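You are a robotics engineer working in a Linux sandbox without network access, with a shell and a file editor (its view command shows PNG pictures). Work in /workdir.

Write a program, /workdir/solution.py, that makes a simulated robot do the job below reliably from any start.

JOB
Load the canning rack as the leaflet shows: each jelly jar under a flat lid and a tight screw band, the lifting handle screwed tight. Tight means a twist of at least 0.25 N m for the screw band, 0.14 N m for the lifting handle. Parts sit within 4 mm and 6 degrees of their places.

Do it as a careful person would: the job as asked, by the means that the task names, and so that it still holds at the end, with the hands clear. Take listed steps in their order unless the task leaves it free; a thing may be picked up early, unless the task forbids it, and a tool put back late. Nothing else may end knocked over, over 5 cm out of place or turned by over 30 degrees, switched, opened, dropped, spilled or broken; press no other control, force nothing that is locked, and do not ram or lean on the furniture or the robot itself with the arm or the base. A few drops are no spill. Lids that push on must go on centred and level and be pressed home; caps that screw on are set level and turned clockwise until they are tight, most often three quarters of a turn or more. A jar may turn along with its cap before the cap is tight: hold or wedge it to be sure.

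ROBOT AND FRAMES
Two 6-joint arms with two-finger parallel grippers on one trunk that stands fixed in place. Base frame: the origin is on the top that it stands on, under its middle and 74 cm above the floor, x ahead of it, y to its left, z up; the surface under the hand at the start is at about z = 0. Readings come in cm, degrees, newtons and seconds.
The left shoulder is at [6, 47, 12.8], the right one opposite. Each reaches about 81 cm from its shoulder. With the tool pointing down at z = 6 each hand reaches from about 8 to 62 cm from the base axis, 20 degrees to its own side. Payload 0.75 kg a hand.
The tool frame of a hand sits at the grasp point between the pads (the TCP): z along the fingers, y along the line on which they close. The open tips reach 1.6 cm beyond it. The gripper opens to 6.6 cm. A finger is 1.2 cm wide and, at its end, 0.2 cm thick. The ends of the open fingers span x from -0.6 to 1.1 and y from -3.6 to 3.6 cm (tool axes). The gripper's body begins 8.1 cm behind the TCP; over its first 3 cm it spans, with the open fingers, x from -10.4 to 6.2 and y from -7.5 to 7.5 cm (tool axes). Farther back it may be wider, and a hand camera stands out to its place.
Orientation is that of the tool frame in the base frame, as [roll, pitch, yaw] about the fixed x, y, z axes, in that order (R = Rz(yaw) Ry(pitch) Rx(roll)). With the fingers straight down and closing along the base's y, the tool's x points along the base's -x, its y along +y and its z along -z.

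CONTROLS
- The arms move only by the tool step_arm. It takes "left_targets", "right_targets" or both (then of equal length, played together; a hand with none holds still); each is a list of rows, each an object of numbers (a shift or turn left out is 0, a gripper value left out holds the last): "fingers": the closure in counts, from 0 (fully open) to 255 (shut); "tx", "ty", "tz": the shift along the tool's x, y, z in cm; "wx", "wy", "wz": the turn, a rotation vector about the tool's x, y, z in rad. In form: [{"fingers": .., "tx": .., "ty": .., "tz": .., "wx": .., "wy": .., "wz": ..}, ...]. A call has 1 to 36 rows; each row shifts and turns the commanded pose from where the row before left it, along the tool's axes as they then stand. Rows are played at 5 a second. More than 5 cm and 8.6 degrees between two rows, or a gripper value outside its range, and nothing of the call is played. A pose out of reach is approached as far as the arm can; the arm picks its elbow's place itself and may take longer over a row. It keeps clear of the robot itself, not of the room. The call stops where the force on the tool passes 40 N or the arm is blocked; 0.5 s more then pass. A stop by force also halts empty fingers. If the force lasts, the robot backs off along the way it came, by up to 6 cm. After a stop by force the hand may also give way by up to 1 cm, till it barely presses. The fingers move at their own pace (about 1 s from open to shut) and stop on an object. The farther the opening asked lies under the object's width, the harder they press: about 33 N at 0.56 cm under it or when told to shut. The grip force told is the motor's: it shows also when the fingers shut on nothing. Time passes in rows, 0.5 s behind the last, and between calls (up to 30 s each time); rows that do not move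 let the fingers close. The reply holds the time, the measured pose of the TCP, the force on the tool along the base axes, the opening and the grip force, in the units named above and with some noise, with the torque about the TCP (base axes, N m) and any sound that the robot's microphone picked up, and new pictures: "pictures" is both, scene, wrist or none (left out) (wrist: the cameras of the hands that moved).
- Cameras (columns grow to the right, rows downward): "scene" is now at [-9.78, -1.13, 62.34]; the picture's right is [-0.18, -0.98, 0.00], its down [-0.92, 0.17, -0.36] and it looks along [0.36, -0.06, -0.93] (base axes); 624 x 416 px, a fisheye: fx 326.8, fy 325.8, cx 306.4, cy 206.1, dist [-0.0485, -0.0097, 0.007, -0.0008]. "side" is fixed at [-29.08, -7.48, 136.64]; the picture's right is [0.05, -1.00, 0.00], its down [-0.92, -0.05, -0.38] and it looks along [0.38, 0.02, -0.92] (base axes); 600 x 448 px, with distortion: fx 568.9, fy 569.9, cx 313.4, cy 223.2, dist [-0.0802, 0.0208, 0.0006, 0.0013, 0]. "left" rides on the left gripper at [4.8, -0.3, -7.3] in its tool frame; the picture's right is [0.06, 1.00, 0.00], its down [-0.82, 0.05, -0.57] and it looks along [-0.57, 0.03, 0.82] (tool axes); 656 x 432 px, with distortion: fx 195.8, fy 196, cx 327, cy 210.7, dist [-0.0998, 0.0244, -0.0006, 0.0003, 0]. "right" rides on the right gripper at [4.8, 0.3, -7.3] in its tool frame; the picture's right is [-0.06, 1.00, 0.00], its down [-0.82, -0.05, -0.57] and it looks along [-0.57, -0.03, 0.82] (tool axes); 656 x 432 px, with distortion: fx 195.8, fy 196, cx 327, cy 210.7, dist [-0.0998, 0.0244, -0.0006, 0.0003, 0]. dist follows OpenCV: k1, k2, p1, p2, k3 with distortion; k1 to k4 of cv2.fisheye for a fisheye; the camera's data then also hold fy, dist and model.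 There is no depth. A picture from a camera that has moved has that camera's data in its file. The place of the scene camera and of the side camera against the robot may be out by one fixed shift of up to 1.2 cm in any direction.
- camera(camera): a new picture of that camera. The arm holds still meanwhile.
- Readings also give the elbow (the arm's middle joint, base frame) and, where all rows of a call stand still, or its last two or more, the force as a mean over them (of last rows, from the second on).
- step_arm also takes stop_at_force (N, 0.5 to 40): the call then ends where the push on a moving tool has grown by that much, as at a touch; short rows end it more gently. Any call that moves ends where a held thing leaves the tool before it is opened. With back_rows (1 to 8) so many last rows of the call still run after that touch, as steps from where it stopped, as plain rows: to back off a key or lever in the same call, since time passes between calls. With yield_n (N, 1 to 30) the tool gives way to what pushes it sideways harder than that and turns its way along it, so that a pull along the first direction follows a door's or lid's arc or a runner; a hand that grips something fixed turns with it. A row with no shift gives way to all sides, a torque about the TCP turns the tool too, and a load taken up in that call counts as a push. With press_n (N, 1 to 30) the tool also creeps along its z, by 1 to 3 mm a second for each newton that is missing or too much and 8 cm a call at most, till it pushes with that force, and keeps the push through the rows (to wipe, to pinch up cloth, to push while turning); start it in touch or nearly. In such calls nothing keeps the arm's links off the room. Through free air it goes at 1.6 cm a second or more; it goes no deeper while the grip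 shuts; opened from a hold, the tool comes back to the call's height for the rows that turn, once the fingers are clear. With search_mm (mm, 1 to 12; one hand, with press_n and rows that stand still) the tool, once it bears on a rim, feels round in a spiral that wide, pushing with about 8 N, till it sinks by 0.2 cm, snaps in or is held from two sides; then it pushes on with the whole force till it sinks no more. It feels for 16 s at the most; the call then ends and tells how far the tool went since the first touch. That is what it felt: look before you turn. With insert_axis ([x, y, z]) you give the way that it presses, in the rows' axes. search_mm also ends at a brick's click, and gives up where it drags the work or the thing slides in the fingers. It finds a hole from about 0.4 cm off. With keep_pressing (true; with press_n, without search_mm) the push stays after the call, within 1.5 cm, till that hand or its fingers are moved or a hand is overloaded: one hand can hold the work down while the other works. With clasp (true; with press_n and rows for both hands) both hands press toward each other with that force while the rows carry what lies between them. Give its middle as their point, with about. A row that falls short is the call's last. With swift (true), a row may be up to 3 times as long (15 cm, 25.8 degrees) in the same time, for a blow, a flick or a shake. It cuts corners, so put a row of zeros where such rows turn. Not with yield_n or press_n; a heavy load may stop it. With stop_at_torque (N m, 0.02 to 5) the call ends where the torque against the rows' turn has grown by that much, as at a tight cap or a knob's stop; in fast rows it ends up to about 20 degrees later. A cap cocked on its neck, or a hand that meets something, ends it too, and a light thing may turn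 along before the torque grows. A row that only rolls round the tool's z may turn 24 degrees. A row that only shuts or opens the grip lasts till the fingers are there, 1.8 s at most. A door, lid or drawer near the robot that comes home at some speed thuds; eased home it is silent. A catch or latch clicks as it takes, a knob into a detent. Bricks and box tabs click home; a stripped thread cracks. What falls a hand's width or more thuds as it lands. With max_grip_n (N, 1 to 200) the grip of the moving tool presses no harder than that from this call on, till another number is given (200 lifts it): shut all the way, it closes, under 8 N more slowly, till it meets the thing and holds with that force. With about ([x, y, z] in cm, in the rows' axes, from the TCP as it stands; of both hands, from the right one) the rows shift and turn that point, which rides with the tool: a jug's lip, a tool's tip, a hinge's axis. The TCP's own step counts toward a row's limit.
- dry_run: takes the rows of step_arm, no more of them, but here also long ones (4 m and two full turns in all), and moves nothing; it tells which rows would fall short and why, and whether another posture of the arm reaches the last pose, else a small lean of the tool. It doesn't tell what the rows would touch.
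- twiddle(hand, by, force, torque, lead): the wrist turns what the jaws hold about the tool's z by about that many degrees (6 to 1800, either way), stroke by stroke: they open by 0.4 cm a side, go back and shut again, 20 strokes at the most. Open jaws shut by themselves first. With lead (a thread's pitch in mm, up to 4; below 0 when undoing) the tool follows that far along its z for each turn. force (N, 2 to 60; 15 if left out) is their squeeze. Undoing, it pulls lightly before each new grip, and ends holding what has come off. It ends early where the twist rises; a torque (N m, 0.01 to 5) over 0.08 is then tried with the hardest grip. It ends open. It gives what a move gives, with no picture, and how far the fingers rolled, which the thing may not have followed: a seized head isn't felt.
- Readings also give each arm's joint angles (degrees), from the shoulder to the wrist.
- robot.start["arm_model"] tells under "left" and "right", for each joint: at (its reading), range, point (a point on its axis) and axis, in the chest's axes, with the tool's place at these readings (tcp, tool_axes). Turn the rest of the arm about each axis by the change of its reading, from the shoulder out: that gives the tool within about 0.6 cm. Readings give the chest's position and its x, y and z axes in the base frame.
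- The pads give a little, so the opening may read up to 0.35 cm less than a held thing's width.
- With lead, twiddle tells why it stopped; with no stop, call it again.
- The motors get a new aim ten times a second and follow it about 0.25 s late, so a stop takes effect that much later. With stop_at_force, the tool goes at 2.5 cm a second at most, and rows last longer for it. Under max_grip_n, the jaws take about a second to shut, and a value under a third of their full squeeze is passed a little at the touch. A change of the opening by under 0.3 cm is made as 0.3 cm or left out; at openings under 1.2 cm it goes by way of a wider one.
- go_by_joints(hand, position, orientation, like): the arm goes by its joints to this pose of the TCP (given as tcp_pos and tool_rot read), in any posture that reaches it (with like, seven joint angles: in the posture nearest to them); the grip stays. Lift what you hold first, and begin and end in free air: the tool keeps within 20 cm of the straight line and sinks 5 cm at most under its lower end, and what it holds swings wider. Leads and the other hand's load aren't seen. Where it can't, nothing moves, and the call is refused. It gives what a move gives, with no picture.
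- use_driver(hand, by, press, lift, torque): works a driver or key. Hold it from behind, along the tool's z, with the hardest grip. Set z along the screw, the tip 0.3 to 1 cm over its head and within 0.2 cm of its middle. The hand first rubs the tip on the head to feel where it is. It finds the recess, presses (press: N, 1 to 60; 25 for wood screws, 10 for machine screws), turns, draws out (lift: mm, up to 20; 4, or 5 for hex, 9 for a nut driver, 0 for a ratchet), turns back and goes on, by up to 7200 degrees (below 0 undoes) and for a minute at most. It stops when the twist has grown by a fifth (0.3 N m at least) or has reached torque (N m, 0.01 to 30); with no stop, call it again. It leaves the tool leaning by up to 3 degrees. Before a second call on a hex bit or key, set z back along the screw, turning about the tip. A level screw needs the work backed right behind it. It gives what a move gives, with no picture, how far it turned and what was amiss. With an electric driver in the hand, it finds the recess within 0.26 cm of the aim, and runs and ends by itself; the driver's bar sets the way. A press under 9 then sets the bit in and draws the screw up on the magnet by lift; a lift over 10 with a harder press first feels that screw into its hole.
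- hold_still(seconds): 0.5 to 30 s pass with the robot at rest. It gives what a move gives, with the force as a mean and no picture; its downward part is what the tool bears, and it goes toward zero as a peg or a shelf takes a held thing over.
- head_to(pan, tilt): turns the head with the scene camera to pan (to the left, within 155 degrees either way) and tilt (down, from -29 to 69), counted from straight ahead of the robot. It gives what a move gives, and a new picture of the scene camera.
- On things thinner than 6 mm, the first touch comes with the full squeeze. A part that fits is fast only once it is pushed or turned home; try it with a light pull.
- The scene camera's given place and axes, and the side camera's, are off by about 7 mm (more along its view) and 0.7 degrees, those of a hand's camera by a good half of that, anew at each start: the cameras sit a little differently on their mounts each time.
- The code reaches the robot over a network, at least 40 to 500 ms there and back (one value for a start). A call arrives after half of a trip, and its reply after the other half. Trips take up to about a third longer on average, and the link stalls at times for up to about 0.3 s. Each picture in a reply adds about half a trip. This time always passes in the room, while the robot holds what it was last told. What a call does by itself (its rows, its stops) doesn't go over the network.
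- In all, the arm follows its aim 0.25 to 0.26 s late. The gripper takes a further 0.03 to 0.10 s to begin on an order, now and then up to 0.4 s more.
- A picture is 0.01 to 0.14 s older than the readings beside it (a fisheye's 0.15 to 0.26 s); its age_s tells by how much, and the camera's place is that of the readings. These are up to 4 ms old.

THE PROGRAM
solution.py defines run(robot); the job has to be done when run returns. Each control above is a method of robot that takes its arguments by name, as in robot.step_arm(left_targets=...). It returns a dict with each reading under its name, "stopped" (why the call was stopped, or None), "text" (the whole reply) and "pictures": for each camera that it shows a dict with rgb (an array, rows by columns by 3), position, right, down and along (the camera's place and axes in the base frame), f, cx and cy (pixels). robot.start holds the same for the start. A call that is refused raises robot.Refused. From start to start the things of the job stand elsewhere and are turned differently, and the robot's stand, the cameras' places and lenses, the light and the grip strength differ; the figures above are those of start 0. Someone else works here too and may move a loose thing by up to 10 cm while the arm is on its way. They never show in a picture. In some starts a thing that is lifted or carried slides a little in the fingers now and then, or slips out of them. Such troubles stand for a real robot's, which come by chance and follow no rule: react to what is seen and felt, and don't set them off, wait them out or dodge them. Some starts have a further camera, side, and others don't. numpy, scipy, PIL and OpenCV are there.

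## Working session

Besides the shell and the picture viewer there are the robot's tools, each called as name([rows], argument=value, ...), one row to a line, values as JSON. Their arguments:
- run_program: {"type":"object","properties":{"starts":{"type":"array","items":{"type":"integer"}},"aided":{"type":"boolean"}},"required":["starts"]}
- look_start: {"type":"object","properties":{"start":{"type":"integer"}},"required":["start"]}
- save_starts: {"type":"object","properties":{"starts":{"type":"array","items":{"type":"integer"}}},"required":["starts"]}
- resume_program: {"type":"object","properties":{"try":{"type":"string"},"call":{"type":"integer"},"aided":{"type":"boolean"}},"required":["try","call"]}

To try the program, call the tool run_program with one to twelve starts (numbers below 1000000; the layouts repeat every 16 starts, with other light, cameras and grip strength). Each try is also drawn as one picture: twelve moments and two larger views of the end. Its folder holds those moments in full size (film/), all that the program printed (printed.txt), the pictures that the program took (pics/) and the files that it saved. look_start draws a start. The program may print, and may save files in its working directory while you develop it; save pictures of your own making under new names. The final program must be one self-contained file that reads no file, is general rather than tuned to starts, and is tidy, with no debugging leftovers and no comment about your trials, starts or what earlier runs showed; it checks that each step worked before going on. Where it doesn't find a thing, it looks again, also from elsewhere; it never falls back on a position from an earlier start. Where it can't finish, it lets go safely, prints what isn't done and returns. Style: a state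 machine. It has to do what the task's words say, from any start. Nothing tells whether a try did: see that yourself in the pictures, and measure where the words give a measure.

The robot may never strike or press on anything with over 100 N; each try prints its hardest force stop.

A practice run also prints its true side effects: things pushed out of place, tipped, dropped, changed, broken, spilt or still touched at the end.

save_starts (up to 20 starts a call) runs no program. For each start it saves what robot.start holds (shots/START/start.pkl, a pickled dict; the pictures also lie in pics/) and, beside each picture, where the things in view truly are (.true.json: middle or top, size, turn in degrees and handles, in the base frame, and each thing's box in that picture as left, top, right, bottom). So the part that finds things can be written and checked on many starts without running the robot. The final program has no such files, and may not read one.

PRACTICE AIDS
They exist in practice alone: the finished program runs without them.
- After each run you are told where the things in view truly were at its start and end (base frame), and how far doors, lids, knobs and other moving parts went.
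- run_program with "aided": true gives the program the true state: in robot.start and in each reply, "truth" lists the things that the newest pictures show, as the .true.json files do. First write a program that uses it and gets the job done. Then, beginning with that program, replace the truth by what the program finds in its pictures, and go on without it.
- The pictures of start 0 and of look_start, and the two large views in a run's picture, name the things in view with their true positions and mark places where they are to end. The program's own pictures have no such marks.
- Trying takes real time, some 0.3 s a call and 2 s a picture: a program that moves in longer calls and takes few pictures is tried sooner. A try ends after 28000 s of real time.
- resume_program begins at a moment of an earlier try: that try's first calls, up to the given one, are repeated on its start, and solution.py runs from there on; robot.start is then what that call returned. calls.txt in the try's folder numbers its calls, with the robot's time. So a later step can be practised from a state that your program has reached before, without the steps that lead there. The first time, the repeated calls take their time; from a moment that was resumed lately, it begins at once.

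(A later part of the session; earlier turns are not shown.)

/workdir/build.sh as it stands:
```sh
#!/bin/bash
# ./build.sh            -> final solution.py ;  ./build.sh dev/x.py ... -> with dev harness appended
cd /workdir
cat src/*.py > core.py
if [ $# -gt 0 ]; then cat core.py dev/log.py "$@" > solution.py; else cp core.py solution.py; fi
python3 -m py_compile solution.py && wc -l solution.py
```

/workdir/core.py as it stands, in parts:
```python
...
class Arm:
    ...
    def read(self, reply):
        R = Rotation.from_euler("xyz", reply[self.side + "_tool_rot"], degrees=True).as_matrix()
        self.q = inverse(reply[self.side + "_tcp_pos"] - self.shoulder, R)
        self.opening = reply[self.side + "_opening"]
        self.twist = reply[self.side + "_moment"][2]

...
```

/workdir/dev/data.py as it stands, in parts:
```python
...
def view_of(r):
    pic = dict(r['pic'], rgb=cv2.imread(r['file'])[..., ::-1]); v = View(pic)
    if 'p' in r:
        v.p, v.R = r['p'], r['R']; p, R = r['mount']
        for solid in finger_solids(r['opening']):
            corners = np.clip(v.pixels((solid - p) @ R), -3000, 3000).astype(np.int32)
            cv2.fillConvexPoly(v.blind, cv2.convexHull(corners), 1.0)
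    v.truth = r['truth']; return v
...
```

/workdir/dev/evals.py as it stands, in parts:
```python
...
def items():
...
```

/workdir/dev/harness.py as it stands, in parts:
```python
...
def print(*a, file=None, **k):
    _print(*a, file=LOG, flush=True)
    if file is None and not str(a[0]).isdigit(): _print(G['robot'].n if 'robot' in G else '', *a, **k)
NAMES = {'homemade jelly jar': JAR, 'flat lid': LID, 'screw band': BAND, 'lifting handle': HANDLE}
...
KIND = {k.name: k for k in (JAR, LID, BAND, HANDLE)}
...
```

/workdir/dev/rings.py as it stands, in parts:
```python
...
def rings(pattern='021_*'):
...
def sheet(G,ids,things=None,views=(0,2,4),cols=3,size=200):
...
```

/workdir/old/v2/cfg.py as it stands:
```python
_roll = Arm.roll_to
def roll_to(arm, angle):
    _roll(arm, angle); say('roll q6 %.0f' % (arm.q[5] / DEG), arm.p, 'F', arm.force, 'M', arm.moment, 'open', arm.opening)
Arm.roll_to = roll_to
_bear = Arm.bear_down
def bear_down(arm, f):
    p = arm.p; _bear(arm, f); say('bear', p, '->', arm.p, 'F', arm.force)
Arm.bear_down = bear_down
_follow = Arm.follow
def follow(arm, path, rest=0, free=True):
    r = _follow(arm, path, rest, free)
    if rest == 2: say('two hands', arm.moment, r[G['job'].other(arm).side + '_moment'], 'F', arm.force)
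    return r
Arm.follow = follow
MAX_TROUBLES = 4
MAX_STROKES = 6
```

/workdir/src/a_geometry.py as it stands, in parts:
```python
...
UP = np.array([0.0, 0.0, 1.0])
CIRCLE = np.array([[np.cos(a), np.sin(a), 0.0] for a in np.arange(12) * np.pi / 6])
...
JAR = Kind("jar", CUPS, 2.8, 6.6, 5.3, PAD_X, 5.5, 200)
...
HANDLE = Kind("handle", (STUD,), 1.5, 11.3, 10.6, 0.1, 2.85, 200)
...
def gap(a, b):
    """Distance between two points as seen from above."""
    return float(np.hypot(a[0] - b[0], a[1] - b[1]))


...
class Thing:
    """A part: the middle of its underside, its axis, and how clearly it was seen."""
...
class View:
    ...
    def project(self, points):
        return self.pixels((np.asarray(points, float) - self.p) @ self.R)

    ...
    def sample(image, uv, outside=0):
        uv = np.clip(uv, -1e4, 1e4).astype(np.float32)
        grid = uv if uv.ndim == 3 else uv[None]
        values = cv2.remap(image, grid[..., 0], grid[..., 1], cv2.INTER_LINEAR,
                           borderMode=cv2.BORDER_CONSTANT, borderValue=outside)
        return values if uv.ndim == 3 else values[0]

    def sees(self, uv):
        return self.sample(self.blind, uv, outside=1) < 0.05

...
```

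```bash
cd /workdir; cat dev/harness.py dev/cfg.py dev/log.py dev/ed.py dev/drops.py dev/rings.py dev/data.py dev/show.py
```

```text
RESUME = None
VERBOSE = True
STOP_AT = None
G = {}
LOG = open('verbose.txt', 'w')
_print = print
def print(*a, file=None, **k):
    _print(*a, file=LOG, flush=True)
    if file is None and not str(a[0]).isdigit(): _print(G['robot'].n if 'robot' in G else '', *a, **k)
NAMES = {'homemade jelly jar': JAR, 'flat lid': LID, 'screw band': BAND, 'lifting handle': HANDLE}
def say(*a):
    if VERBOSE: print('   ', G['robot'].n, *a, file=LOG, flush=True)
def plain(t): return None if t is None else (t.kind.name, t.p.copy(), t.axis.copy(), t.score, t.measured)
KIND = {k.name: k for k in (JAR, LID, BAND, HANDLE)}
def unplain(t):
    if t is None: return None
    x = Thing(KIND[t[0]], t[1], t[2]); x.score, x.measured = t[3:]; return x
def freeze(v, job):
    if isinstance(v, Thing): return ('@thing', plain(v), next((i for i, t in enumerate(job.room.things) if t is v), None))
    if isinstance(v, Kind): return ('@kind', v.name)
    if isinstance(v, Arm): return ('@arm', job.arms.index(v))
    if callable(v) and hasattr(v, '__self__'): return ('@state', v.__name__)
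    if isinstance(v, (list, set, tuple)): return ('@' + type(v).__name__, [freeze(x, job) for x in v])
    if isinstance(v, dict): return ('@' + type(v).__name__, [(freeze(a, job), freeze(b, job)) for a, b in v.items()])
    return v
def thaw(v, job, things=None):
    if not (isinstance(v, tuple) and v and isinstance(v[0], str) and v[0][0] == '@'): return v
    t = v[0][1:]
    if t == 'thing': return things[v[2]] if things and v[2] is not None else unplain(v[1])
    if t == 'kind': return KIND[v[1]]
    if t == 'arm': return job.arms[v[1]]
    if t == 'state': return getattr(job, v[1])
    if t in ('dict', 'Counter'): return (dict if t == 'dict' else Counter)({thaw(a, job, things): thaw(b, job, things) for a, b in v[1]})
    return dict(list=list, set=set, tuple=tuple)[t](thaw(x, job, things) for x in v[1])
def snapshot(job):
    f = lambda o, skip: {k: freeze(v, job) for k, v in vars(o).items() if k not in skip and not isinstance(v, View)}
    return dict(job=f(job, ('robot', 'calibration', 'arms', 'room')), room=f(job.room, ('calibration', 'arms')), cal=(job.calibration.x.copy(), job.calibration.P.copy()),
                arms=[f(a, ('robot', 'model')) for a in job.arms], mounts=[(a.model.mount_p, a.model.mount_R) for a in job.arms], start=G['start'])
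def restore(robot, path):
    st = pickle.load(open(path, 'rb')); now = robot.start; robot.start = G['start'] = st['start']; job = Job(robot)
    job.calibration.x, job.calibration.P = st['cal']
    for k, v in st['room'].items(): setattr(job.room, k, thaw(v, job))
    for k, v in st['job'].items(): setattr(job, k, thaw(v, job, job.room.things))
    for a, d, m in zip(job.arms, st['arms'], st['mounts']):
        for k, v in d.items(): setattr(a, k, thaw(v, job))
        a.model.mount_p, a.model.mount_R = m; a.read(now)
    robot.n = int(path.split('_')[-1][:-4]); return job
# ---- hooks
import sys as _sys
def caller(n=2): return _sys._getframe(n).f_code.co_name
def reading(arm, key): return np.array(G['robot'].last[arm.side + '_' + key])
def off_truth(t):
    T = [x for x in G['robot'].truth or [] if NAMES.get(x['name']) is t.kind]
    if not T: return ''
    x = min(T, key=lambda x: np.linalg.norm(x['centre'] - t.middle)); d = t.middle - x['centre']
    return 'err %s tilt %.1f/%.1f%s' % (d, lean(t.axis) / DEG, x['tilt'], ' BIG' if np.hypot(*d[:2]) > 0.4 or abs(d[2]) > 0.5 else '')
def brief(t): return None if t is None else '%s %s %.2f %s' % (t.kind.name, t.p, t.score, off_truth(t))
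def hook(owner, name, after):
    old = getattr(owner, name) if owner else globals()[name]
    def new(*a, **k):
        who, n = caller(), G['robot'].n; before = a[0].p if isinstance(a[0], Arm) else None
        r = old(*a, **k); after(dict(r=r, who=who, calls=G['robot'].n - n, before=before), *a, **k); return r
    if owner: setattr(owner, name, new)
    else: globals()[name] = new
def _look(h, arm):
    v = h['r']; arm.robot.note('view', dict(tag=h['who'], state=G['job'].state.__name__, side=arm.side, p=v.p, R=v.R, tool=(arm.p, arm.R), opening=arm.opening, q=arm.q, x=arm.model.calibration.x.copy(),
                                mount=arm.model.mount(), load=plain(arm.load), number=G['job'].number), None)
hook(Arm, 'look', _look)
def _check(h, arm, view):
    c = arm.model.calibration; arm.robot.note('placed', dict(p=view.p, R=view.R, tool=(arm.p, arm.R), ok=h['r'], x=c.x.copy()), None)
    T = [x['centre'][:2] for x in G['robot'].truth or [] if x['name'] == 'canning rack']
    say('rack', h['r'], c.rack[:2], '%.1f' % (c.rack_turn / DEG), c.rack[:2] - T[0] if T else '')
hook(Arm, 'check_rack', _check)
hook(Arm, 'settle', lambda h, arm, p, R, *a, **k: say('settle', arm.side, p, 'from', h['before'] - p, 'to', arm.p - p, 'tilt %.1f' % (angle_between(R, arm.R) / DEG), 'calls', h['calls']))
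hook(Arm, 'creep', lambda h, arm, p, R, *a, **k: say('creep left %.2f' % h['r'], p, 'miss', arm.p - p, 'F', reading(arm, 'force'), 'calls', h['calls']))
hook(Arm, 'set_fingers', lambda h, arm, opening, **k: opening < 1 and say('grip', arm.side, arm.opening, reading(arm, 'gripper_force'), 'moved', arm.p - h['before'], 'M', reading(arm, 'moment')))
hook(Arm, 'screw', lambda h, arm, axis, roll, force: say('screw q6 %.0f' % (arm.q[5] / DEG), 'off', (arm.p - axis)[:2], 'z %.2f' % arm.p[2], 'f', force, 'F', reading(arm, 'force'), 'twist', arm.twist, 'open', arm.opening))
hook(Arm, 'follow', lambda h, arm, path, rest=0, free=True: rest == 2 and say('two hands turner', arm.twist, 'holder', reading(G['job'].other(arm), 'moment')[2], 'F', reading(arm, 'force')))
hook(None, 'measure', lambda h, view, thing, **k: h['who'] in ('see_part', 'put_in_rack') and say('measure', thing.kind.name, thing.p, '->', brief(h['r'])))
hook(Job, 'spot_again', lambda h, job, arm, thing: say('spot', thing.p, '->', brief(h['r'])))
hook(None, 'measure_held', lambda h, view, load, p, R: say('held', 'unseen' if h['r'] is load else 'shift %s' % (h['r'].p - load.p), 'axis', h['r'].axis, off_truth(h['r'].carried(p, R))))
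hook(Room, 'survey', lambda h, room, view: [say('   survey', brief(t)) for t in room.things])
def run(robot):
    robot = G['robot'] = Logged(robot)
    G['start'] = {k: ({c: dict(p, rgb=p['rgb'][:4, :4]) for c, p in v.items()} if k == 'pictures' else v) for k, v in robot.start.items()}
    job = G['job'] = restore(robot, RESUME) if RESUME else Job(robot)
    if RESUME and 'prepare' in globals(): prepare(job)
    while job.state:
        name = job.state.__name__
        if name not in ('choose', 'deliver'):
            print(robot.n, 't=%.0f' % robot.time, name, job.arm and job.arm.side, job.thing and job.thing.kind.name, job.number, flush=True)
        pickle.dump(snapshot(job), open('state_%d.pkl' % robot.n, 'wb'))
        if STOP_AT and STOP_AT(job): print('STOP_AT'); return
        try:
            job.step()
        except Exception:
            print(traceback.format_exc()); return
    print('END calls', robot.n, 'time', robot.time, 'troubles', job.troubles)
STOP_AT = lambda job: job.troubles > 7


# ================================================================ DEV HARNESS
import pickle, time, traceback, io, copy
np.set_printoptions(precision=2, suppress=True, linewidth=200)
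class Logged:
    def __init__(s, robot, n=0):
        s._r = robot; s.start = robot.start; s.Refused = robot.Refused; s._f = open('log.pkl', 'wb'); s.n = n
        s.truth = robot.start.get('truth'); s.time = 0; s.note('start', {}, robot.start)
    def note(s, name, k, o):
        if o:
            o = {a: b for a, b in o.items() if a != 'text'}
            o['pictures'] = {c: {a: b for a, b in p.items() if a != 'rgb'} for c, p in (o.get('pictures') or {}).items()}
        pickle.dump((name, k, o, s.n), s._f); s._f.flush()
    def __getattr__(s, n):
        if n.startswith('__'): raise AttributeError(n)
        def f(**k):
            o = getattr(s._r, n)(**k); s.n += 1; s.note(n, k, o); s.time = o.get('time', s.time); s.last = o
            if o.get('pictures'): s.truth = o.get('truth')
            odd = {x: o[x] for x in o if x not in ('text', 'pictures', 'truth', 'stopped') and not x.startswith(('left_', 'right_', 'chest', 'head', 'time')) and 'joints allow' not in x and 'stops so far' not in x and not x.startswith('stopped in')}
            if odd or o.get('stopped'): print('      !', s.n, o.get('stopped'), odd)
            return o
        return f
def readlog(d):
    out = []
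    with open(d + '/log.pkl', 'rb') as f:
        while True:
            try: out.append(pickle.load(f))
            except (EOFError, pickle.UnpicklingError): return out
def sub(f,a,b,n=1):
    f='/workdir/'+f; s=open(f).read(); assert s.count(a)>=1,(f,a); assert n==0 or s.count(a)==1,('many',f,a); open(f,'w').write(s.replace(a,b))
def between(f,a,b,new):
    f='/workdir/'+f; s=open(f).read(); assert s.count(a)==1,(f,a,s.count(a)); i=s.index(a); j=s.index(b,i+1) if b else len(s); open(f,'w').write(s[:i]+new+s[j:])
# dataset: deliberate drops, each followed by a ring of hand views
def ring_views(job, point, kind, tag):
    arm = job.take_over(job.nearest(point)); bearing = arm.bearing(point)
    centre = arm.polar(bearing, np.clip(gap(point, arm.shoulder), 24, 52), max(14, job.cruising_height(arm) + kind.height * 0.7))
    turns = np.array([-150, -90, -30, 30, 90, 150]) * DEG
    if wrap(arm.heading - bearing) > 0: turns = turns[::-1]
    G['robot'].note('ring', dict(kind=kind.name, point=point, scenery=job.room.scenery, racked=[plain(t) for t in job.room.parts()]), None)
    for turn in turns:
        p, R = centre - 3 * towards(bearing + turn), facing(bearing + turn)
        if job.room.clearance(arm, [(p, arm.eased(p, R))]) > 1:
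            job.travel(arm, p, R); arm.look()
    G['robot'].note('ring_end', {}, None)
def drop_state(self):
    arm, kind, rng = self.arm, self.arm.load.kind, G['rng']
    if kind is HANDLE and lean(-arm.load.axis) > 45 * DEG and G['stand']: return self.stand_handle
    keep = G['keep'].get(kind.name, 0)
    if len(kind.places) - len(self.room.empty(kind)) < keep: return old_deliver(self)
    rack = self.calibration.rack; here = arm.p
    for _ in range(200):
        u = rng.random()
        point = here + towards(rng.uniform(0, 6.3)) * rng.uniform(0, 4) if u < 0.2 else rack + towards(rng.uniform(0, 6.3)) * rng.uniform(0, 13)
        if gap(point, arm.shoulder) < 55 and all(gap(point, x) > 5 for x in G['dropped']): break
    R = from_vector(towards(rng.uniform(0, 6.3)) * rng.uniform(0, 30) * DEG) @ facing(arm.bearing(point) + rng.uniform(-1.5, 1.5))
    p = at_height(point, self.cruising_height(arm) + rng.uniform(0.7, 2))
    if not arm.reaches(p, R): R = facing(arm.bearing(point))
    self.travel(arm, p, R); arm.release(); arm.command([arm.aim], rest=5)
    G['dropped'].append(point); G['count'][kind.name] += 1; print('DROP', kind.name, point)
    self.rise(arm, 16)
    T = [t for t in G['robot'].head_to(pan=0, tilt=62)['truth'] if NAMES.get(t['name']) is kind]
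    ring_views(self, point, kind, 'ring')
    return self.choose
def choose_drop(self):
    if self.unchecked: return self.inspect
    for kind in LEAFLET_ORDER:
        done = len(kind.places) - len(self.room.empty(kind))
        todo = [t for t in self.room.loose(kind) if t.upright or kind is HANDLE]
        if done + G['count'][kind.name] < len(kind.places) and todo:
            self.room.things = [t for t in self.room.things if all(gap(t.middle, x) > 6 for x in G['dropped']) or t.kind is not kind] or self.room.things
            if self.room.loose(kind): return self.assign(kind)
    return None
old_deliver = Job.deliver
Job.deliver = lambda self: drop_state(self); Job.deliver.__name__ = 'deliver'
Job.choose = lambda self: choose_drop(self); Job.choose.__name__ = 'choose'
Job.search = Job.choose
Job.screw_band = lambda self: (self.withdraw(self.arm, 2.5), self.choose)[1]
Room.complete = lambda self: True
_run = run
def run(robot):
    seed = int(abs(robot.start['left_tcp_pos'][0]) * 1000 + abs(robot.start['right_tcp_pos'][1]) * 77); rng = G['rng'] = np.random.default_rng(seed)
    jars = int(rng.choice([1, 2, 4, 4, 4])); lids = 0 if jars < 4 else int(rng.choice([0, 1, 4]))
    G.update(keep={'jar': jars, 'lid': lids, 'band': int(rng.choice([0, 1])) * (lids == 4)}, count=Counter(), dropped=[], stand=rng.random() < 0.6)
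    print('keep', G['keep'])
    _run(robot)
STOP_AT = lambda job: job.troubles > 5 or G['robot'].n > 750
PATIENCE = 200
exec(open('/workdir/dev/show.py').read())
def rings(pattern='021_*'):
    out=[]
    for d in sorted(glob.glob('/workdir/runs/'+pattern)):
        R=records(d); L=readlog(d); marks=[(name,k,n) for name,k,o,n in L if name in('ring','ring_end')]
        for (a,k,n0),(b,_,n1) in zip(marks[::2],marks[1::2]):
            rs=[r for r in R if n0<r['n']<=n1 and r['cam']!='scene']; sc=[r for r in R if r['n']<=n0 and r['cam']=='scene'][-1]
            before=[r for r in R if r['n']<sc['n']]
            now={}
            for r in [sc]+rs:
                for t in r['truth'] or []:
                    if t['name'] in NAMES: now[(t['name'],round(t['centre'][0]),round(t['centre'][1]))]=t
            kind=KIND[k['kind']]; old=[t for r in before for t in r['truth'] or [] if NAMES.get(t['name']) is kind]
            T=[]
            for t in now.values():
                if all(np.linalg.norm(np.subtract(t['centre'],o['centre']))>0.8 or t['name']!=o['name'] for o in T): T.append(t)
            new=[t for t in T if NAMES[t['name']] is kind and not any(np.linalg.norm(np.subtract(t['centre'],o['centre']))<0.3 and abs(t['tilt']-o['tilt'])<3 for o in old)]
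            if not any(NAMES[t['name']] is kind for t in T): print('no target',d,n0,kind.name); continue
            tgt=min(new or [t for t in T if NAMES[t['name']] is kind],key=lambda t:gap(t['centre'],k['point']))
            out.append(dict(run=d,n=n0,kind=kind,point=k['point'],recs=rs,scene=sc,truth=T,target=tgt,x=rs[0]['x'] if rs else None,scenery=k['scenery'],
                rack=[t for r in R for t in r['truth'] or [] if t['name']=='canning rack'][-1]))
    return out
if __name__=='__main__':
    for i,g in enumerate(rings()):
        t=g['target']; print(i,g['run'][-2:],g['kind'].name,len(g['recs']),'moved %.0f'%gap(t['centre'],g['point']),'r %.0f'%gap(t['centre'],g['rack']['centre']),'z',t['centre'][2],'tilt',t['tilt'],end=' | ' if i%2==0 else '\n')
def crop(v,c,half=4.6,size=200):
    uv=v.project(np.array(c,float)); r=int(np.clip(196*half/np.linalg.norm(c-v.p),25,110)); c=uv.astype(int); P=400
    im=np.pad(v.rgb[...,::-1].astype(np.uint8),((P,P),(P,P),(0,0))); c=np.clip(c,-250,[900,680])
    return cv2.resize(im[c[1]+P-r:c[1]+P+r,c[0]+P-r:c[0]+P+r],(size,size),interpolation=cv2.INTER_CUBIC),(lambda pts:(v.project(pts)-c+r+0.5)*size/(2*r))
def sheet(G,ids,things=None,views=(0,2,4),cols=3,size=200):
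    tiles=[]
    for i in ids:
        g=G[i]; row=[]
        for k in views:
            v=view_of(g['recs'][min(k,len(g['recs'])-1)]); im,pr=crop(v,np.array(g['target']['centre'],float),{JAR:5.5,HANDLE:8}.get(g['kind'],4.6),size)
            for t in (things or {}).get(i,[]):
                if t is not None:
                    for q in pr(contour(t,v.p)[0]): cv2.circle(im,(int(q[0]),int(q[1])),1,(0,0,255),-1)
            row.append(im)
        cv2.putText(row[0],'%d t%d'%(i,g['target']['tilt']),(3,14),0,0.5,(0,255,255),1); tiles.append(np.hstack(row))
    tiles+=[tiles[0]*0]*(-len(tiles)%cols)
    cv2.imwrite('/tmp/m.png',np.vstack([np.hstack(tiles[k:k+cols]) for k in range(0,len(tiles),cols)]))
import sys, os, glob, json, pickle
sys.path.insert(0,'/workdir')
exec(open('/workdir/core.py').read()); exec(open('/workdir/dev/log.py').read())
NAMES = {'homemade jelly jar': JAR, 'flat lid': LID, 'screw band': BAND, 'lifting handle': HANDLE}
KIND = {k.name: k for k in (JAR, LID, BAND, HANDLE)}
def records(d):
    """one dict per picture taken in a run"""
    L = readlog(d); files = sorted(glob.glob(d + '/pics/*.png'), key=lambda f: (int(os.path.basename(f).split('_')[0]), f))
    files = [f for f in files if not os.path.basename(f).startswith('000_')]
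    out = []; i = 0; x = None
    for name, k, o, n in L[1:]:
        if name == 'view':
            out[-1].update(k); x = k['x']; continue
        if name == 'placed':
            out[-1].update(k); x = k['x']; continue
        if o and o.get('pictures'):
            for cam, pic in o['pictures'].items():
                f = files[i]; i += 1
                assert f.endswith(cam + '.png'), (f, cam, n)
                out.append(dict(file=f, cam=cam, pic=pic, truth=o.get('truth'), n=n, run=d, tag='scene' if cam == 'scene' else None, x=x))
    return out
def view_of(r):
    pic = dict(r['pic'], rgb=cv2.imread(r['file'])[..., ::-1]); v = View(pic)
    if 'p' in r:
        v.p, v.R = r['p'], r['R']; p, R = r['mount']
        for solid in finger_solids(r['opening']):
            corners = np.clip(v.pixels((solid - p) @ R), -3000, 3000).astype(np.int32)
            cv2.fillConvexPoly(v.blind, cv2.convexHull(corners), 1.0)
    v.truth = r['truth']; return v
def all_records(pattern='/workdir/runs/018_*'):
    return [r for d in sorted(glob.glob(pattern)) for r in records(d)]
if __name__ == '__main__':
    from collections import Counter
    R = all_records(); print(len(R)); print(Counter((r['tag'], r.get('state'), r.get('load') and r['load'][0]) for r in R))
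    print(R[0]['truth'][:3]); print([t['name'] for t in R[0]['truth']])
import subprocess,sys
exec(open('/workdir/dev/data.py').read().split("if __name__")[0])
def mont(fs, cols=4, scale=0.7, out='/tmp/m.png'): subprocess.run(['python3','/workdir/mont.py',out,str(cols),str(scale)]+list(fs))
def painted(v):
    c=v.colours; out=np.zeros(v.rgb.shape,np.float32)
    for m,col in ((c.table,(60,120,60)),(c.purple,(255,0,255)),(c.gold,(0,220,255)),(c.wood,(0,80,200)),(c.metal,(255,200,150)),(c.paper,(0,55,105))): out+=m[...,None]*np.array(col)
    return np.clip(out,0,255).astype(np.uint8)
def thing_from(t):
    k = NAMES[t['name']]; c = np.array(t['centre'])
    if 45 < t['tilt'] < 135: ax = towards(t['yaw'] * DEG); return Thing(k, c - ax * k.height / 2, ax)
    return Thing(k, at_height(c, (t['foot_top_z'][0] + c[2] - k.height / 2) / 2))
def target(r):
    """the true thing that a hand view was aimed at"""
    p,Rt=r['tool']; T=[thing_from(t) for t in r['truth'] if t['name'] in NAMES]
    if r['tag']=='spot_again': 
        t=min(T,key=lambda t:gap(t.middle,p)); return t if gap(t.middle,p)<4 else None
def overlay(v,things,f,zoom=4,half=70,col=(0,0,255)):
    c=v.project(things[0].middle).astype(int); im=np.pad(v.rgb[...,::-1].astype(np.uint8),((half,half),(half,half),(0,0)))
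    c=np.clip(c,0,[v.rgb.shape[1]-1,v.rgb.shape[0]-1])
    im=cv2.resize(im[c[1]:c[1]+2*half,c[0]:c[0]+2*half],None,fx=zoom,fy=zoom,interpolation=cv2.INTER_CUBIC)
    for t,col in zip(things,((0,0,255),(255,255,0))):
        for q in (v.project(contour(t,v.p)[0])-c+half+0.5)*zoom: cv2.circle(im,(int(q[0]),int(q[1])),1,col,-1)
    cv2.imwrite(f,im); return f
```

```bash
cd /workdir; ./build.sh dev/harness.py dev/cfg.py; python3 dev/rings.py; cat > /tmp/a.py <<'E'
__name__='x'; exec(open('/workdir/dev/rings.py').read())
G=rings(); pickle.dump([{k:(v.name if k=='kind' else v) for k,v in g.items()} for g in G],open('/workdir/dev/rings.pkl','wb'))
sheet(G,[i for i,g in enumerate(G) if g['kind'] is JAR],views=(0,2,4),cols=3,size=170)
E
python3 /tmp/a.py
```

```text
2037 solution.py
no target /workdir/runs/021_start18 84 jar
no target /workdir/runs/021_start19 446 band
no target /workdir/runs/021_start19 522 handle
no target /workdir/runs/021_start23 325 band
no target /workdir/runs/021_start23 356 band
no target /workdir/runs/021_start23 386 band
no target /workdir/runs/021_start28 177 jar
no target /workdir/runs/021_start28 225 lid
no target /workdir/runs/021_start28 253 lid
no target /workdir/runs/021_start28 282 lid
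no target /workdir/runs/021_start28 311 lid
no target /workdir/runs/021_start28 341 band
no target /workdir/runs/021_start28 372 band
no target /workdir/runs/021_start28 404 band
no target /workdir/runs/021_start28 434 band
no target /workdir/runs/021_start28 501 handle
0 16 lid 6 moved 1 r 9 z 0.9 tilt 0 | 1 16 lid 6 moved 1 r 11 z 0.6 tilt 13
2 16 lid 6 moved 3 r 14 z 0.2 tilt 0 | 3 16 band 6 moved 3 r 19 z 0.7 tilt 180
4 16 band 6 moved 5 r 11 z 1.2 tilt 170 | 5 16 band 6 moved 0 r 0 z 1.4 tilt 0
6 16 band 6 moved 4 r 45 z 0.7 tilt 0 | 7 18 jar 6 moved 1 r 33 z 3.3 tilt 0
8 18 jar 6 moved 16 r 22 z 2.7 tilt 92 | 9 18 lid 6 moved 3 r 1 z 2.5 tilt 47
10 18 lid 6 moved 4 r 7 z 0.9 tilt 0 | 11 18 lid 6 moved 3 r 9 z 0.9 tilt 0
12 18 lid 6 moved 6 r 14 z 0.2 tilt 180 | 13 18 band 6 moved 4 r 21 z 0.7 tilt 0
14 18 band 3 moved 5 r 35 z 0.7 tilt 180 | 15 18 band 6 moved 5 r 11 z 2.4 tilt 137
16 18 band 6 moved 4 r 53 z 0.7 tilt 180 | 17 18 handle 6 moved 6 r 5 z 3.3 tilt 95
18 19 lid 6 moved 4 r 13 z 0.2 tilt 0 | 19 19 lid 6 moved 0 r 13 z 0.2 tilt 0
20 19 band 6 moved 1 r 0 z 1.4 tilt 0 | 21 19 band 6 moved 3 r 36 z 0.7 tilt 180
22 19 band 6 moved 3 r 19 z 0.7 tilt 0 | 23 21 lid 6 moved 5 r 2 z 2.6 tilt 48
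24 21 lid 6 moved 2 r 23 z 0.6 tilt 12 | 25 21 lid 6 moved 0 r 34 z 1.7 tilt 0
26 21 lid 6 moved 2 r 43 z 0.5 tilt 10 | 27 23 jar 6 moved 7 r 18 z 2.7 tilt 92
28 23 jar 6 moved 18 r 19 z 2.7 tilt 92 | 29 23 jar 6 moved 25 r 29 z 2.7 tilt 92
30 23 lid 6 moved 5 r 16 z 0.2 tilt 180 | 31 23 lid 6 moved 0 r 18 z 0.5 tilt 9
32 23 lid 6 moved 1 r 7 z 0.9 tilt 0 | 33 23 lid 6 moved 4 r 11 z 0.6 tilt 13
34 23 band 6 moved 4 r 19 z 0.7 tilt 0 | 35 28 jar 6 moved 12 r 17 z 2.7 tilt 92
36 30 lid 6 moved 8 r 17 z 0.4 tilt 4 | 37 30 lid 6 moved 3 r 30 z 0.7 tilt 0
38 30 lid 6 moved 8 r 18 z 0.2 tilt 180 | 39 30 lid 6 moved 0 r 38 z 1.1 tilt 11
40 30 band 6 moved 2 r 3 z 3.5 tilt 90 | 41 30 band 6 moved 4 r 26 z 0.7 tilt 180
42 30 band 6 moved 9 r 15 z 1.0 tilt 174 | 43 30 band 6 moved 6 r 53 z 0.7 tilt 0
44 30 handle 6 moved 11 r 27 z 1.5 tilt 90 | 45 31 jar 6 moved 9 r 28 z 2.8 tilt 90
46 31 jar 6 moved 21 r 24 z 2.7 tilt 92 | 47 31 lid 6 moved 3 r 1 z 2.6 tilt 137
48 31 lid 6 moved 2 r 22 z 0.7 tilt 16 | 49 31 lid 6 moved 1 r 28 z 0.6 tilt 12
50 31 lid 6 moved 0 r 41 z 0.6 tilt 11 | 51 31 band 6 moved 4 r 18 z 1.7 tilt 161
52 31 band 6 moved 2 r 10 z 2.3 tilt 36 | 53 31 band 6 moved 3 r 34 z 0.7 tilt 0
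54 31 band 6 moved 4 r 44 z 1.0 tilt 174 | 55 31 handle 6 moved 11 r 24 z 1.5 tilt 90
no target /workdir/runs/021_start18 84 jar
no target /workdir/runs/021_start19 446 band
no target /workdir/runs/021_start19 522 handle
no target /workdir/runs/021_start23 325 band
no target /workdir/runs/021_start23 356 band
no target /workdir/runs/021_start23 386 band
no target /workdir/runs/021_start28 177 jar
no target /workdir/runs/021_start28 225 lid
no target /workdir/runs/021_start28 253 lid
no target /workdir/runs/021_start28 282 lid
no target /workdir/runs/021_start28 311 lid
no target /workdir/runs/021_start28 341 band
no target /workdir/runs/021_start28 372 band
no target /workdir/runs/021_start28 404 band
no target /workdir/runs/021_start28 434 band
no target /workdir/runs/021_start28 501 handle
```

View /tmp/m.png

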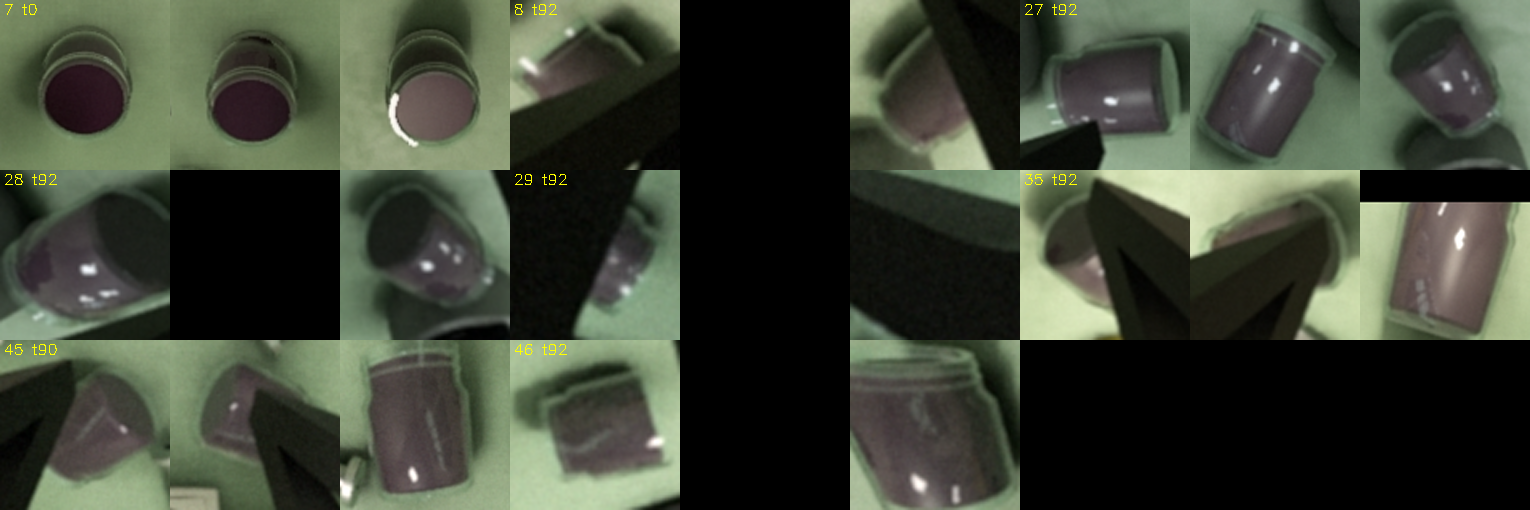

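```bash
cd /workdir; cat >> dev/rings.py <<'E'
def load():
    G=pickle.load(open('/workdir/dev/rings.pkl','rb'))
    for g in G: g['kind']=KIND[g['kind']]
    return G
E
cat > /tmp/a.py <<'E'
__name__='x'; exec(open('/workdir/dev/rings.py').read())
G=load()
sheet(G,[0,1,9,10,12,23,30,32,33,47,48,39,4,5,15,40,42,51,52,17,21],views=(0,2,4),cols=3,size=170)
E
python3 /tmp/a.py
```

```text
(no output)
```

View /tmp/m.png

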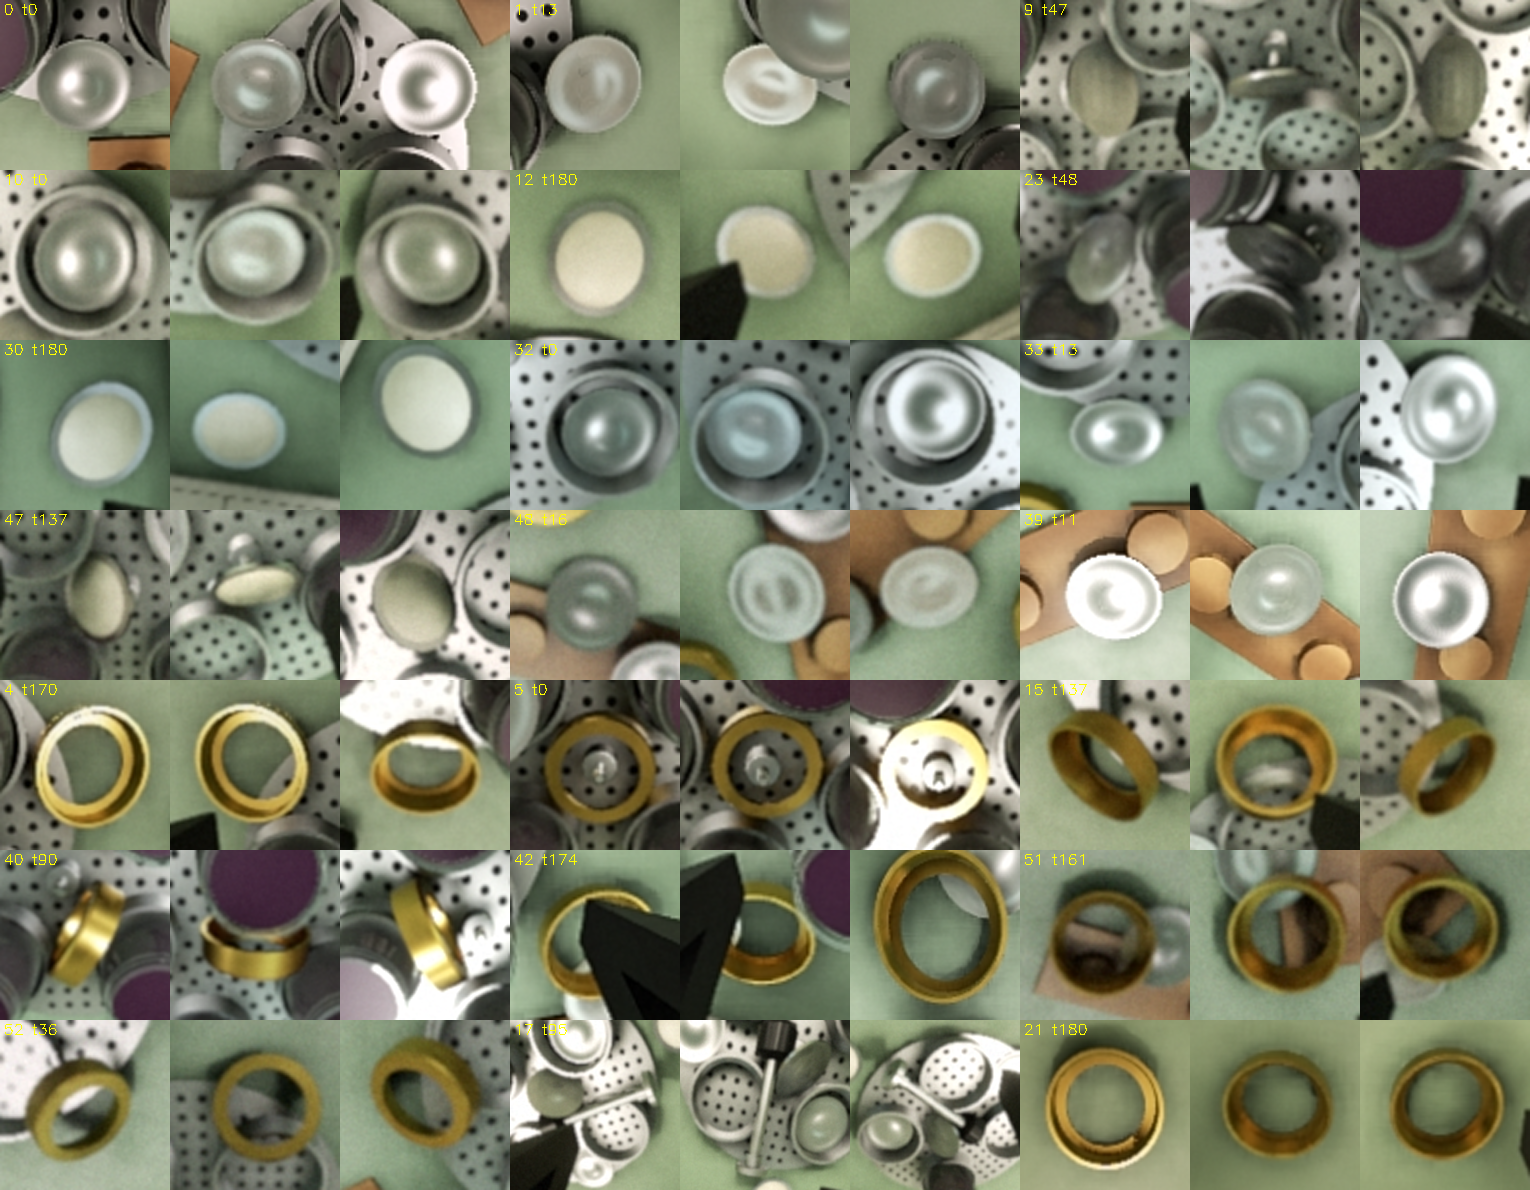

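```bash
cd /workdir; mkdir -p old/v4; cp src/*.py old/v4/; cat > dev/stray.py <<'E'
__name__='x'; exec(open('/workdir/dev/rings.py').read())
import time
G=load()
def known_of(g):
    """upright racked parts from truth, but for the target"""
    out=[]
    for t in g['truth']:
        if t is g['target'] or np.allclose(t['centre'],g['target']['centre']): continue
        if t['tilt']<5 and NAMES[t['name']] is not HANDLE and (gap(t['centre'],g['rack']['centre'])>10 or NAMES[t['name']] is JAR or t['centre'][2]>6):
            k=NAMES[t['name']]; out.append(Thing(k,np.array(t['centre'])-UP*k.height/2))
    return out
def views_of(g):
    vs=[view_of(r) for r in g['recs']]
    return vs
E
cat > /tmp/a.py <<'E'
exec(open('/workdir/dev/stray.py').read())
def tones(rgb):
    log = np.log(cv2.GaussianBlur(rgb, (0, 0), 0.7) + 4)
    tones = np.dstack([log[..., 1], log[..., 0] - log[..., 1], log[..., 2] - log[..., 1]])
    green = (tones[..., 1:].max(axis=2) < -0.03) & (tones[..., 1:].sum(axis=2) < -0.26) & (rgb[..., 1] > 50)
    m=np.median(tones[green],axis=0); return (tones-m).astype(np.float32),m
for i,g in enumerate(G):
    if g['kind'] is JAR:
        c=np.array(g['target']['centre']); pts=c+np.random.default_rng(0).uniform(-1.3,1.3,(200,3)); s=''
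        for v in views_of(g):
            T,m=tones(v.rgb); uv=v.project(pts); ok=v.sees(uv)
            if ok.sum()>100:
                x=v.sample(T,uv)[ok]; s+=' | %s'%np.median(x,axis=0)
        print(i,'table',m[1:],s)
        s=''
        for v in views_of(g)[:4]:
            T,m=tones(v.rgb); pts=np.array(g['rack']['centre'])*[1,1,0]+[0,0,.7]+np.r_[CIRCLE*9,CIRCLE*2]; uv=v.project(pts); ok=v.sees(uv)
            if ok.sum()>5: s+=' | %s'%np.median(v.sample(T,uv)[ok],axis=0)
        print('     rack',s)
E
python3 /tmp/a.py
```

```text
7 table [-0.12 -0.31]  | [-1.81  0.75  0.63] | [-1.69  0.67  0.58] | [-1.6   0.58  0.51] | [-1.32  0.47  0.42] | [-0.58  0.28  0.27] | [-0.99  0.41  0.37]
     rack  | [-0.56  0.12  0.12]
8 table [-0.12 -0.29]  | [-1.04  0.24  0.21] | [-0.91  0.25  0.22] | [-0.97  0.21  0.16] | [-1.11  0.21  0.16]
     rack  | [-0.41  0.1   0.14] | [-0.7   0.11  0.18] | [-0.07  0.07  0.19] | [-0.05  0.1   0.19]
27 table [-0.19 -0.22]  | [-0.79  0.27  0.26] | [-0.71  0.27  0.25] | [-0.57  0.25  0.26] | [-0.47  0.22  0.25] | [-0.66  0.25  0.28] | [-0.81  0.26  0.25]
     rack  | [-0.16  0.07  0.17] | [-0.19  0.06  0.19] | [-0.18  0.05  0.19] | [-0.39  0.06  0.17]
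28 table [-0.2  -0.23]  | [-0.82  0.24  0.24] | [-0.61  0.23  0.25] | [-0.74  0.22  0.26] | [-0.92  0.21  0.24]
     rack  | [0.01 0.12 0.18] | [-0.15  0.08  0.19] | [-0.29  0.09  0.18] | [-0.18  0.11  0.16]
29 table [-0.19 -0.22]  | [-0.6   0.23  0.25] | [-0.53  0.21  0.24]
     rack  | [0.55 0.18 0.23] | [0.21 0.16 0.22] | [0.03 0.14 0.2 ] | [-0.11  0.13  0.19]
35 table [-0.1  -0.28]  | [-0.75  0.2   0.21] | [-0.54  0.24  0.23] | [-0.56  0.23  0.22] | [-0.55  0.22  0.23]
     rack  | [-0.39  0.12  0.14] | [-0.45  0.11  0.16] | [-0.23  0.11  0.16]
45 table [-0.13 -0.25]  | [-0.92  0.22  0.2 ] | [-0.92  0.17  0.16] | [-0.87  0.22  0.2 ] | [-1.02  0.21  0.18] | [-0.91  0.19  0.18]
     rack  | [-0.27  0.13  0.19] | [-0.32  0.11  0.16]
46 table [-0.12 -0.24]  | [-0.93  0.15  0.16] | [-0.94  0.17  0.17] | [-0.98  0.18  0.16] | [-0.9   0.16  0.16]
     rack  | [0.29 0.12 0.23] | [-0.18  0.12  0.17] | [-0.19  0.13  0.17] | [-0.64  0.09  0.14]
```

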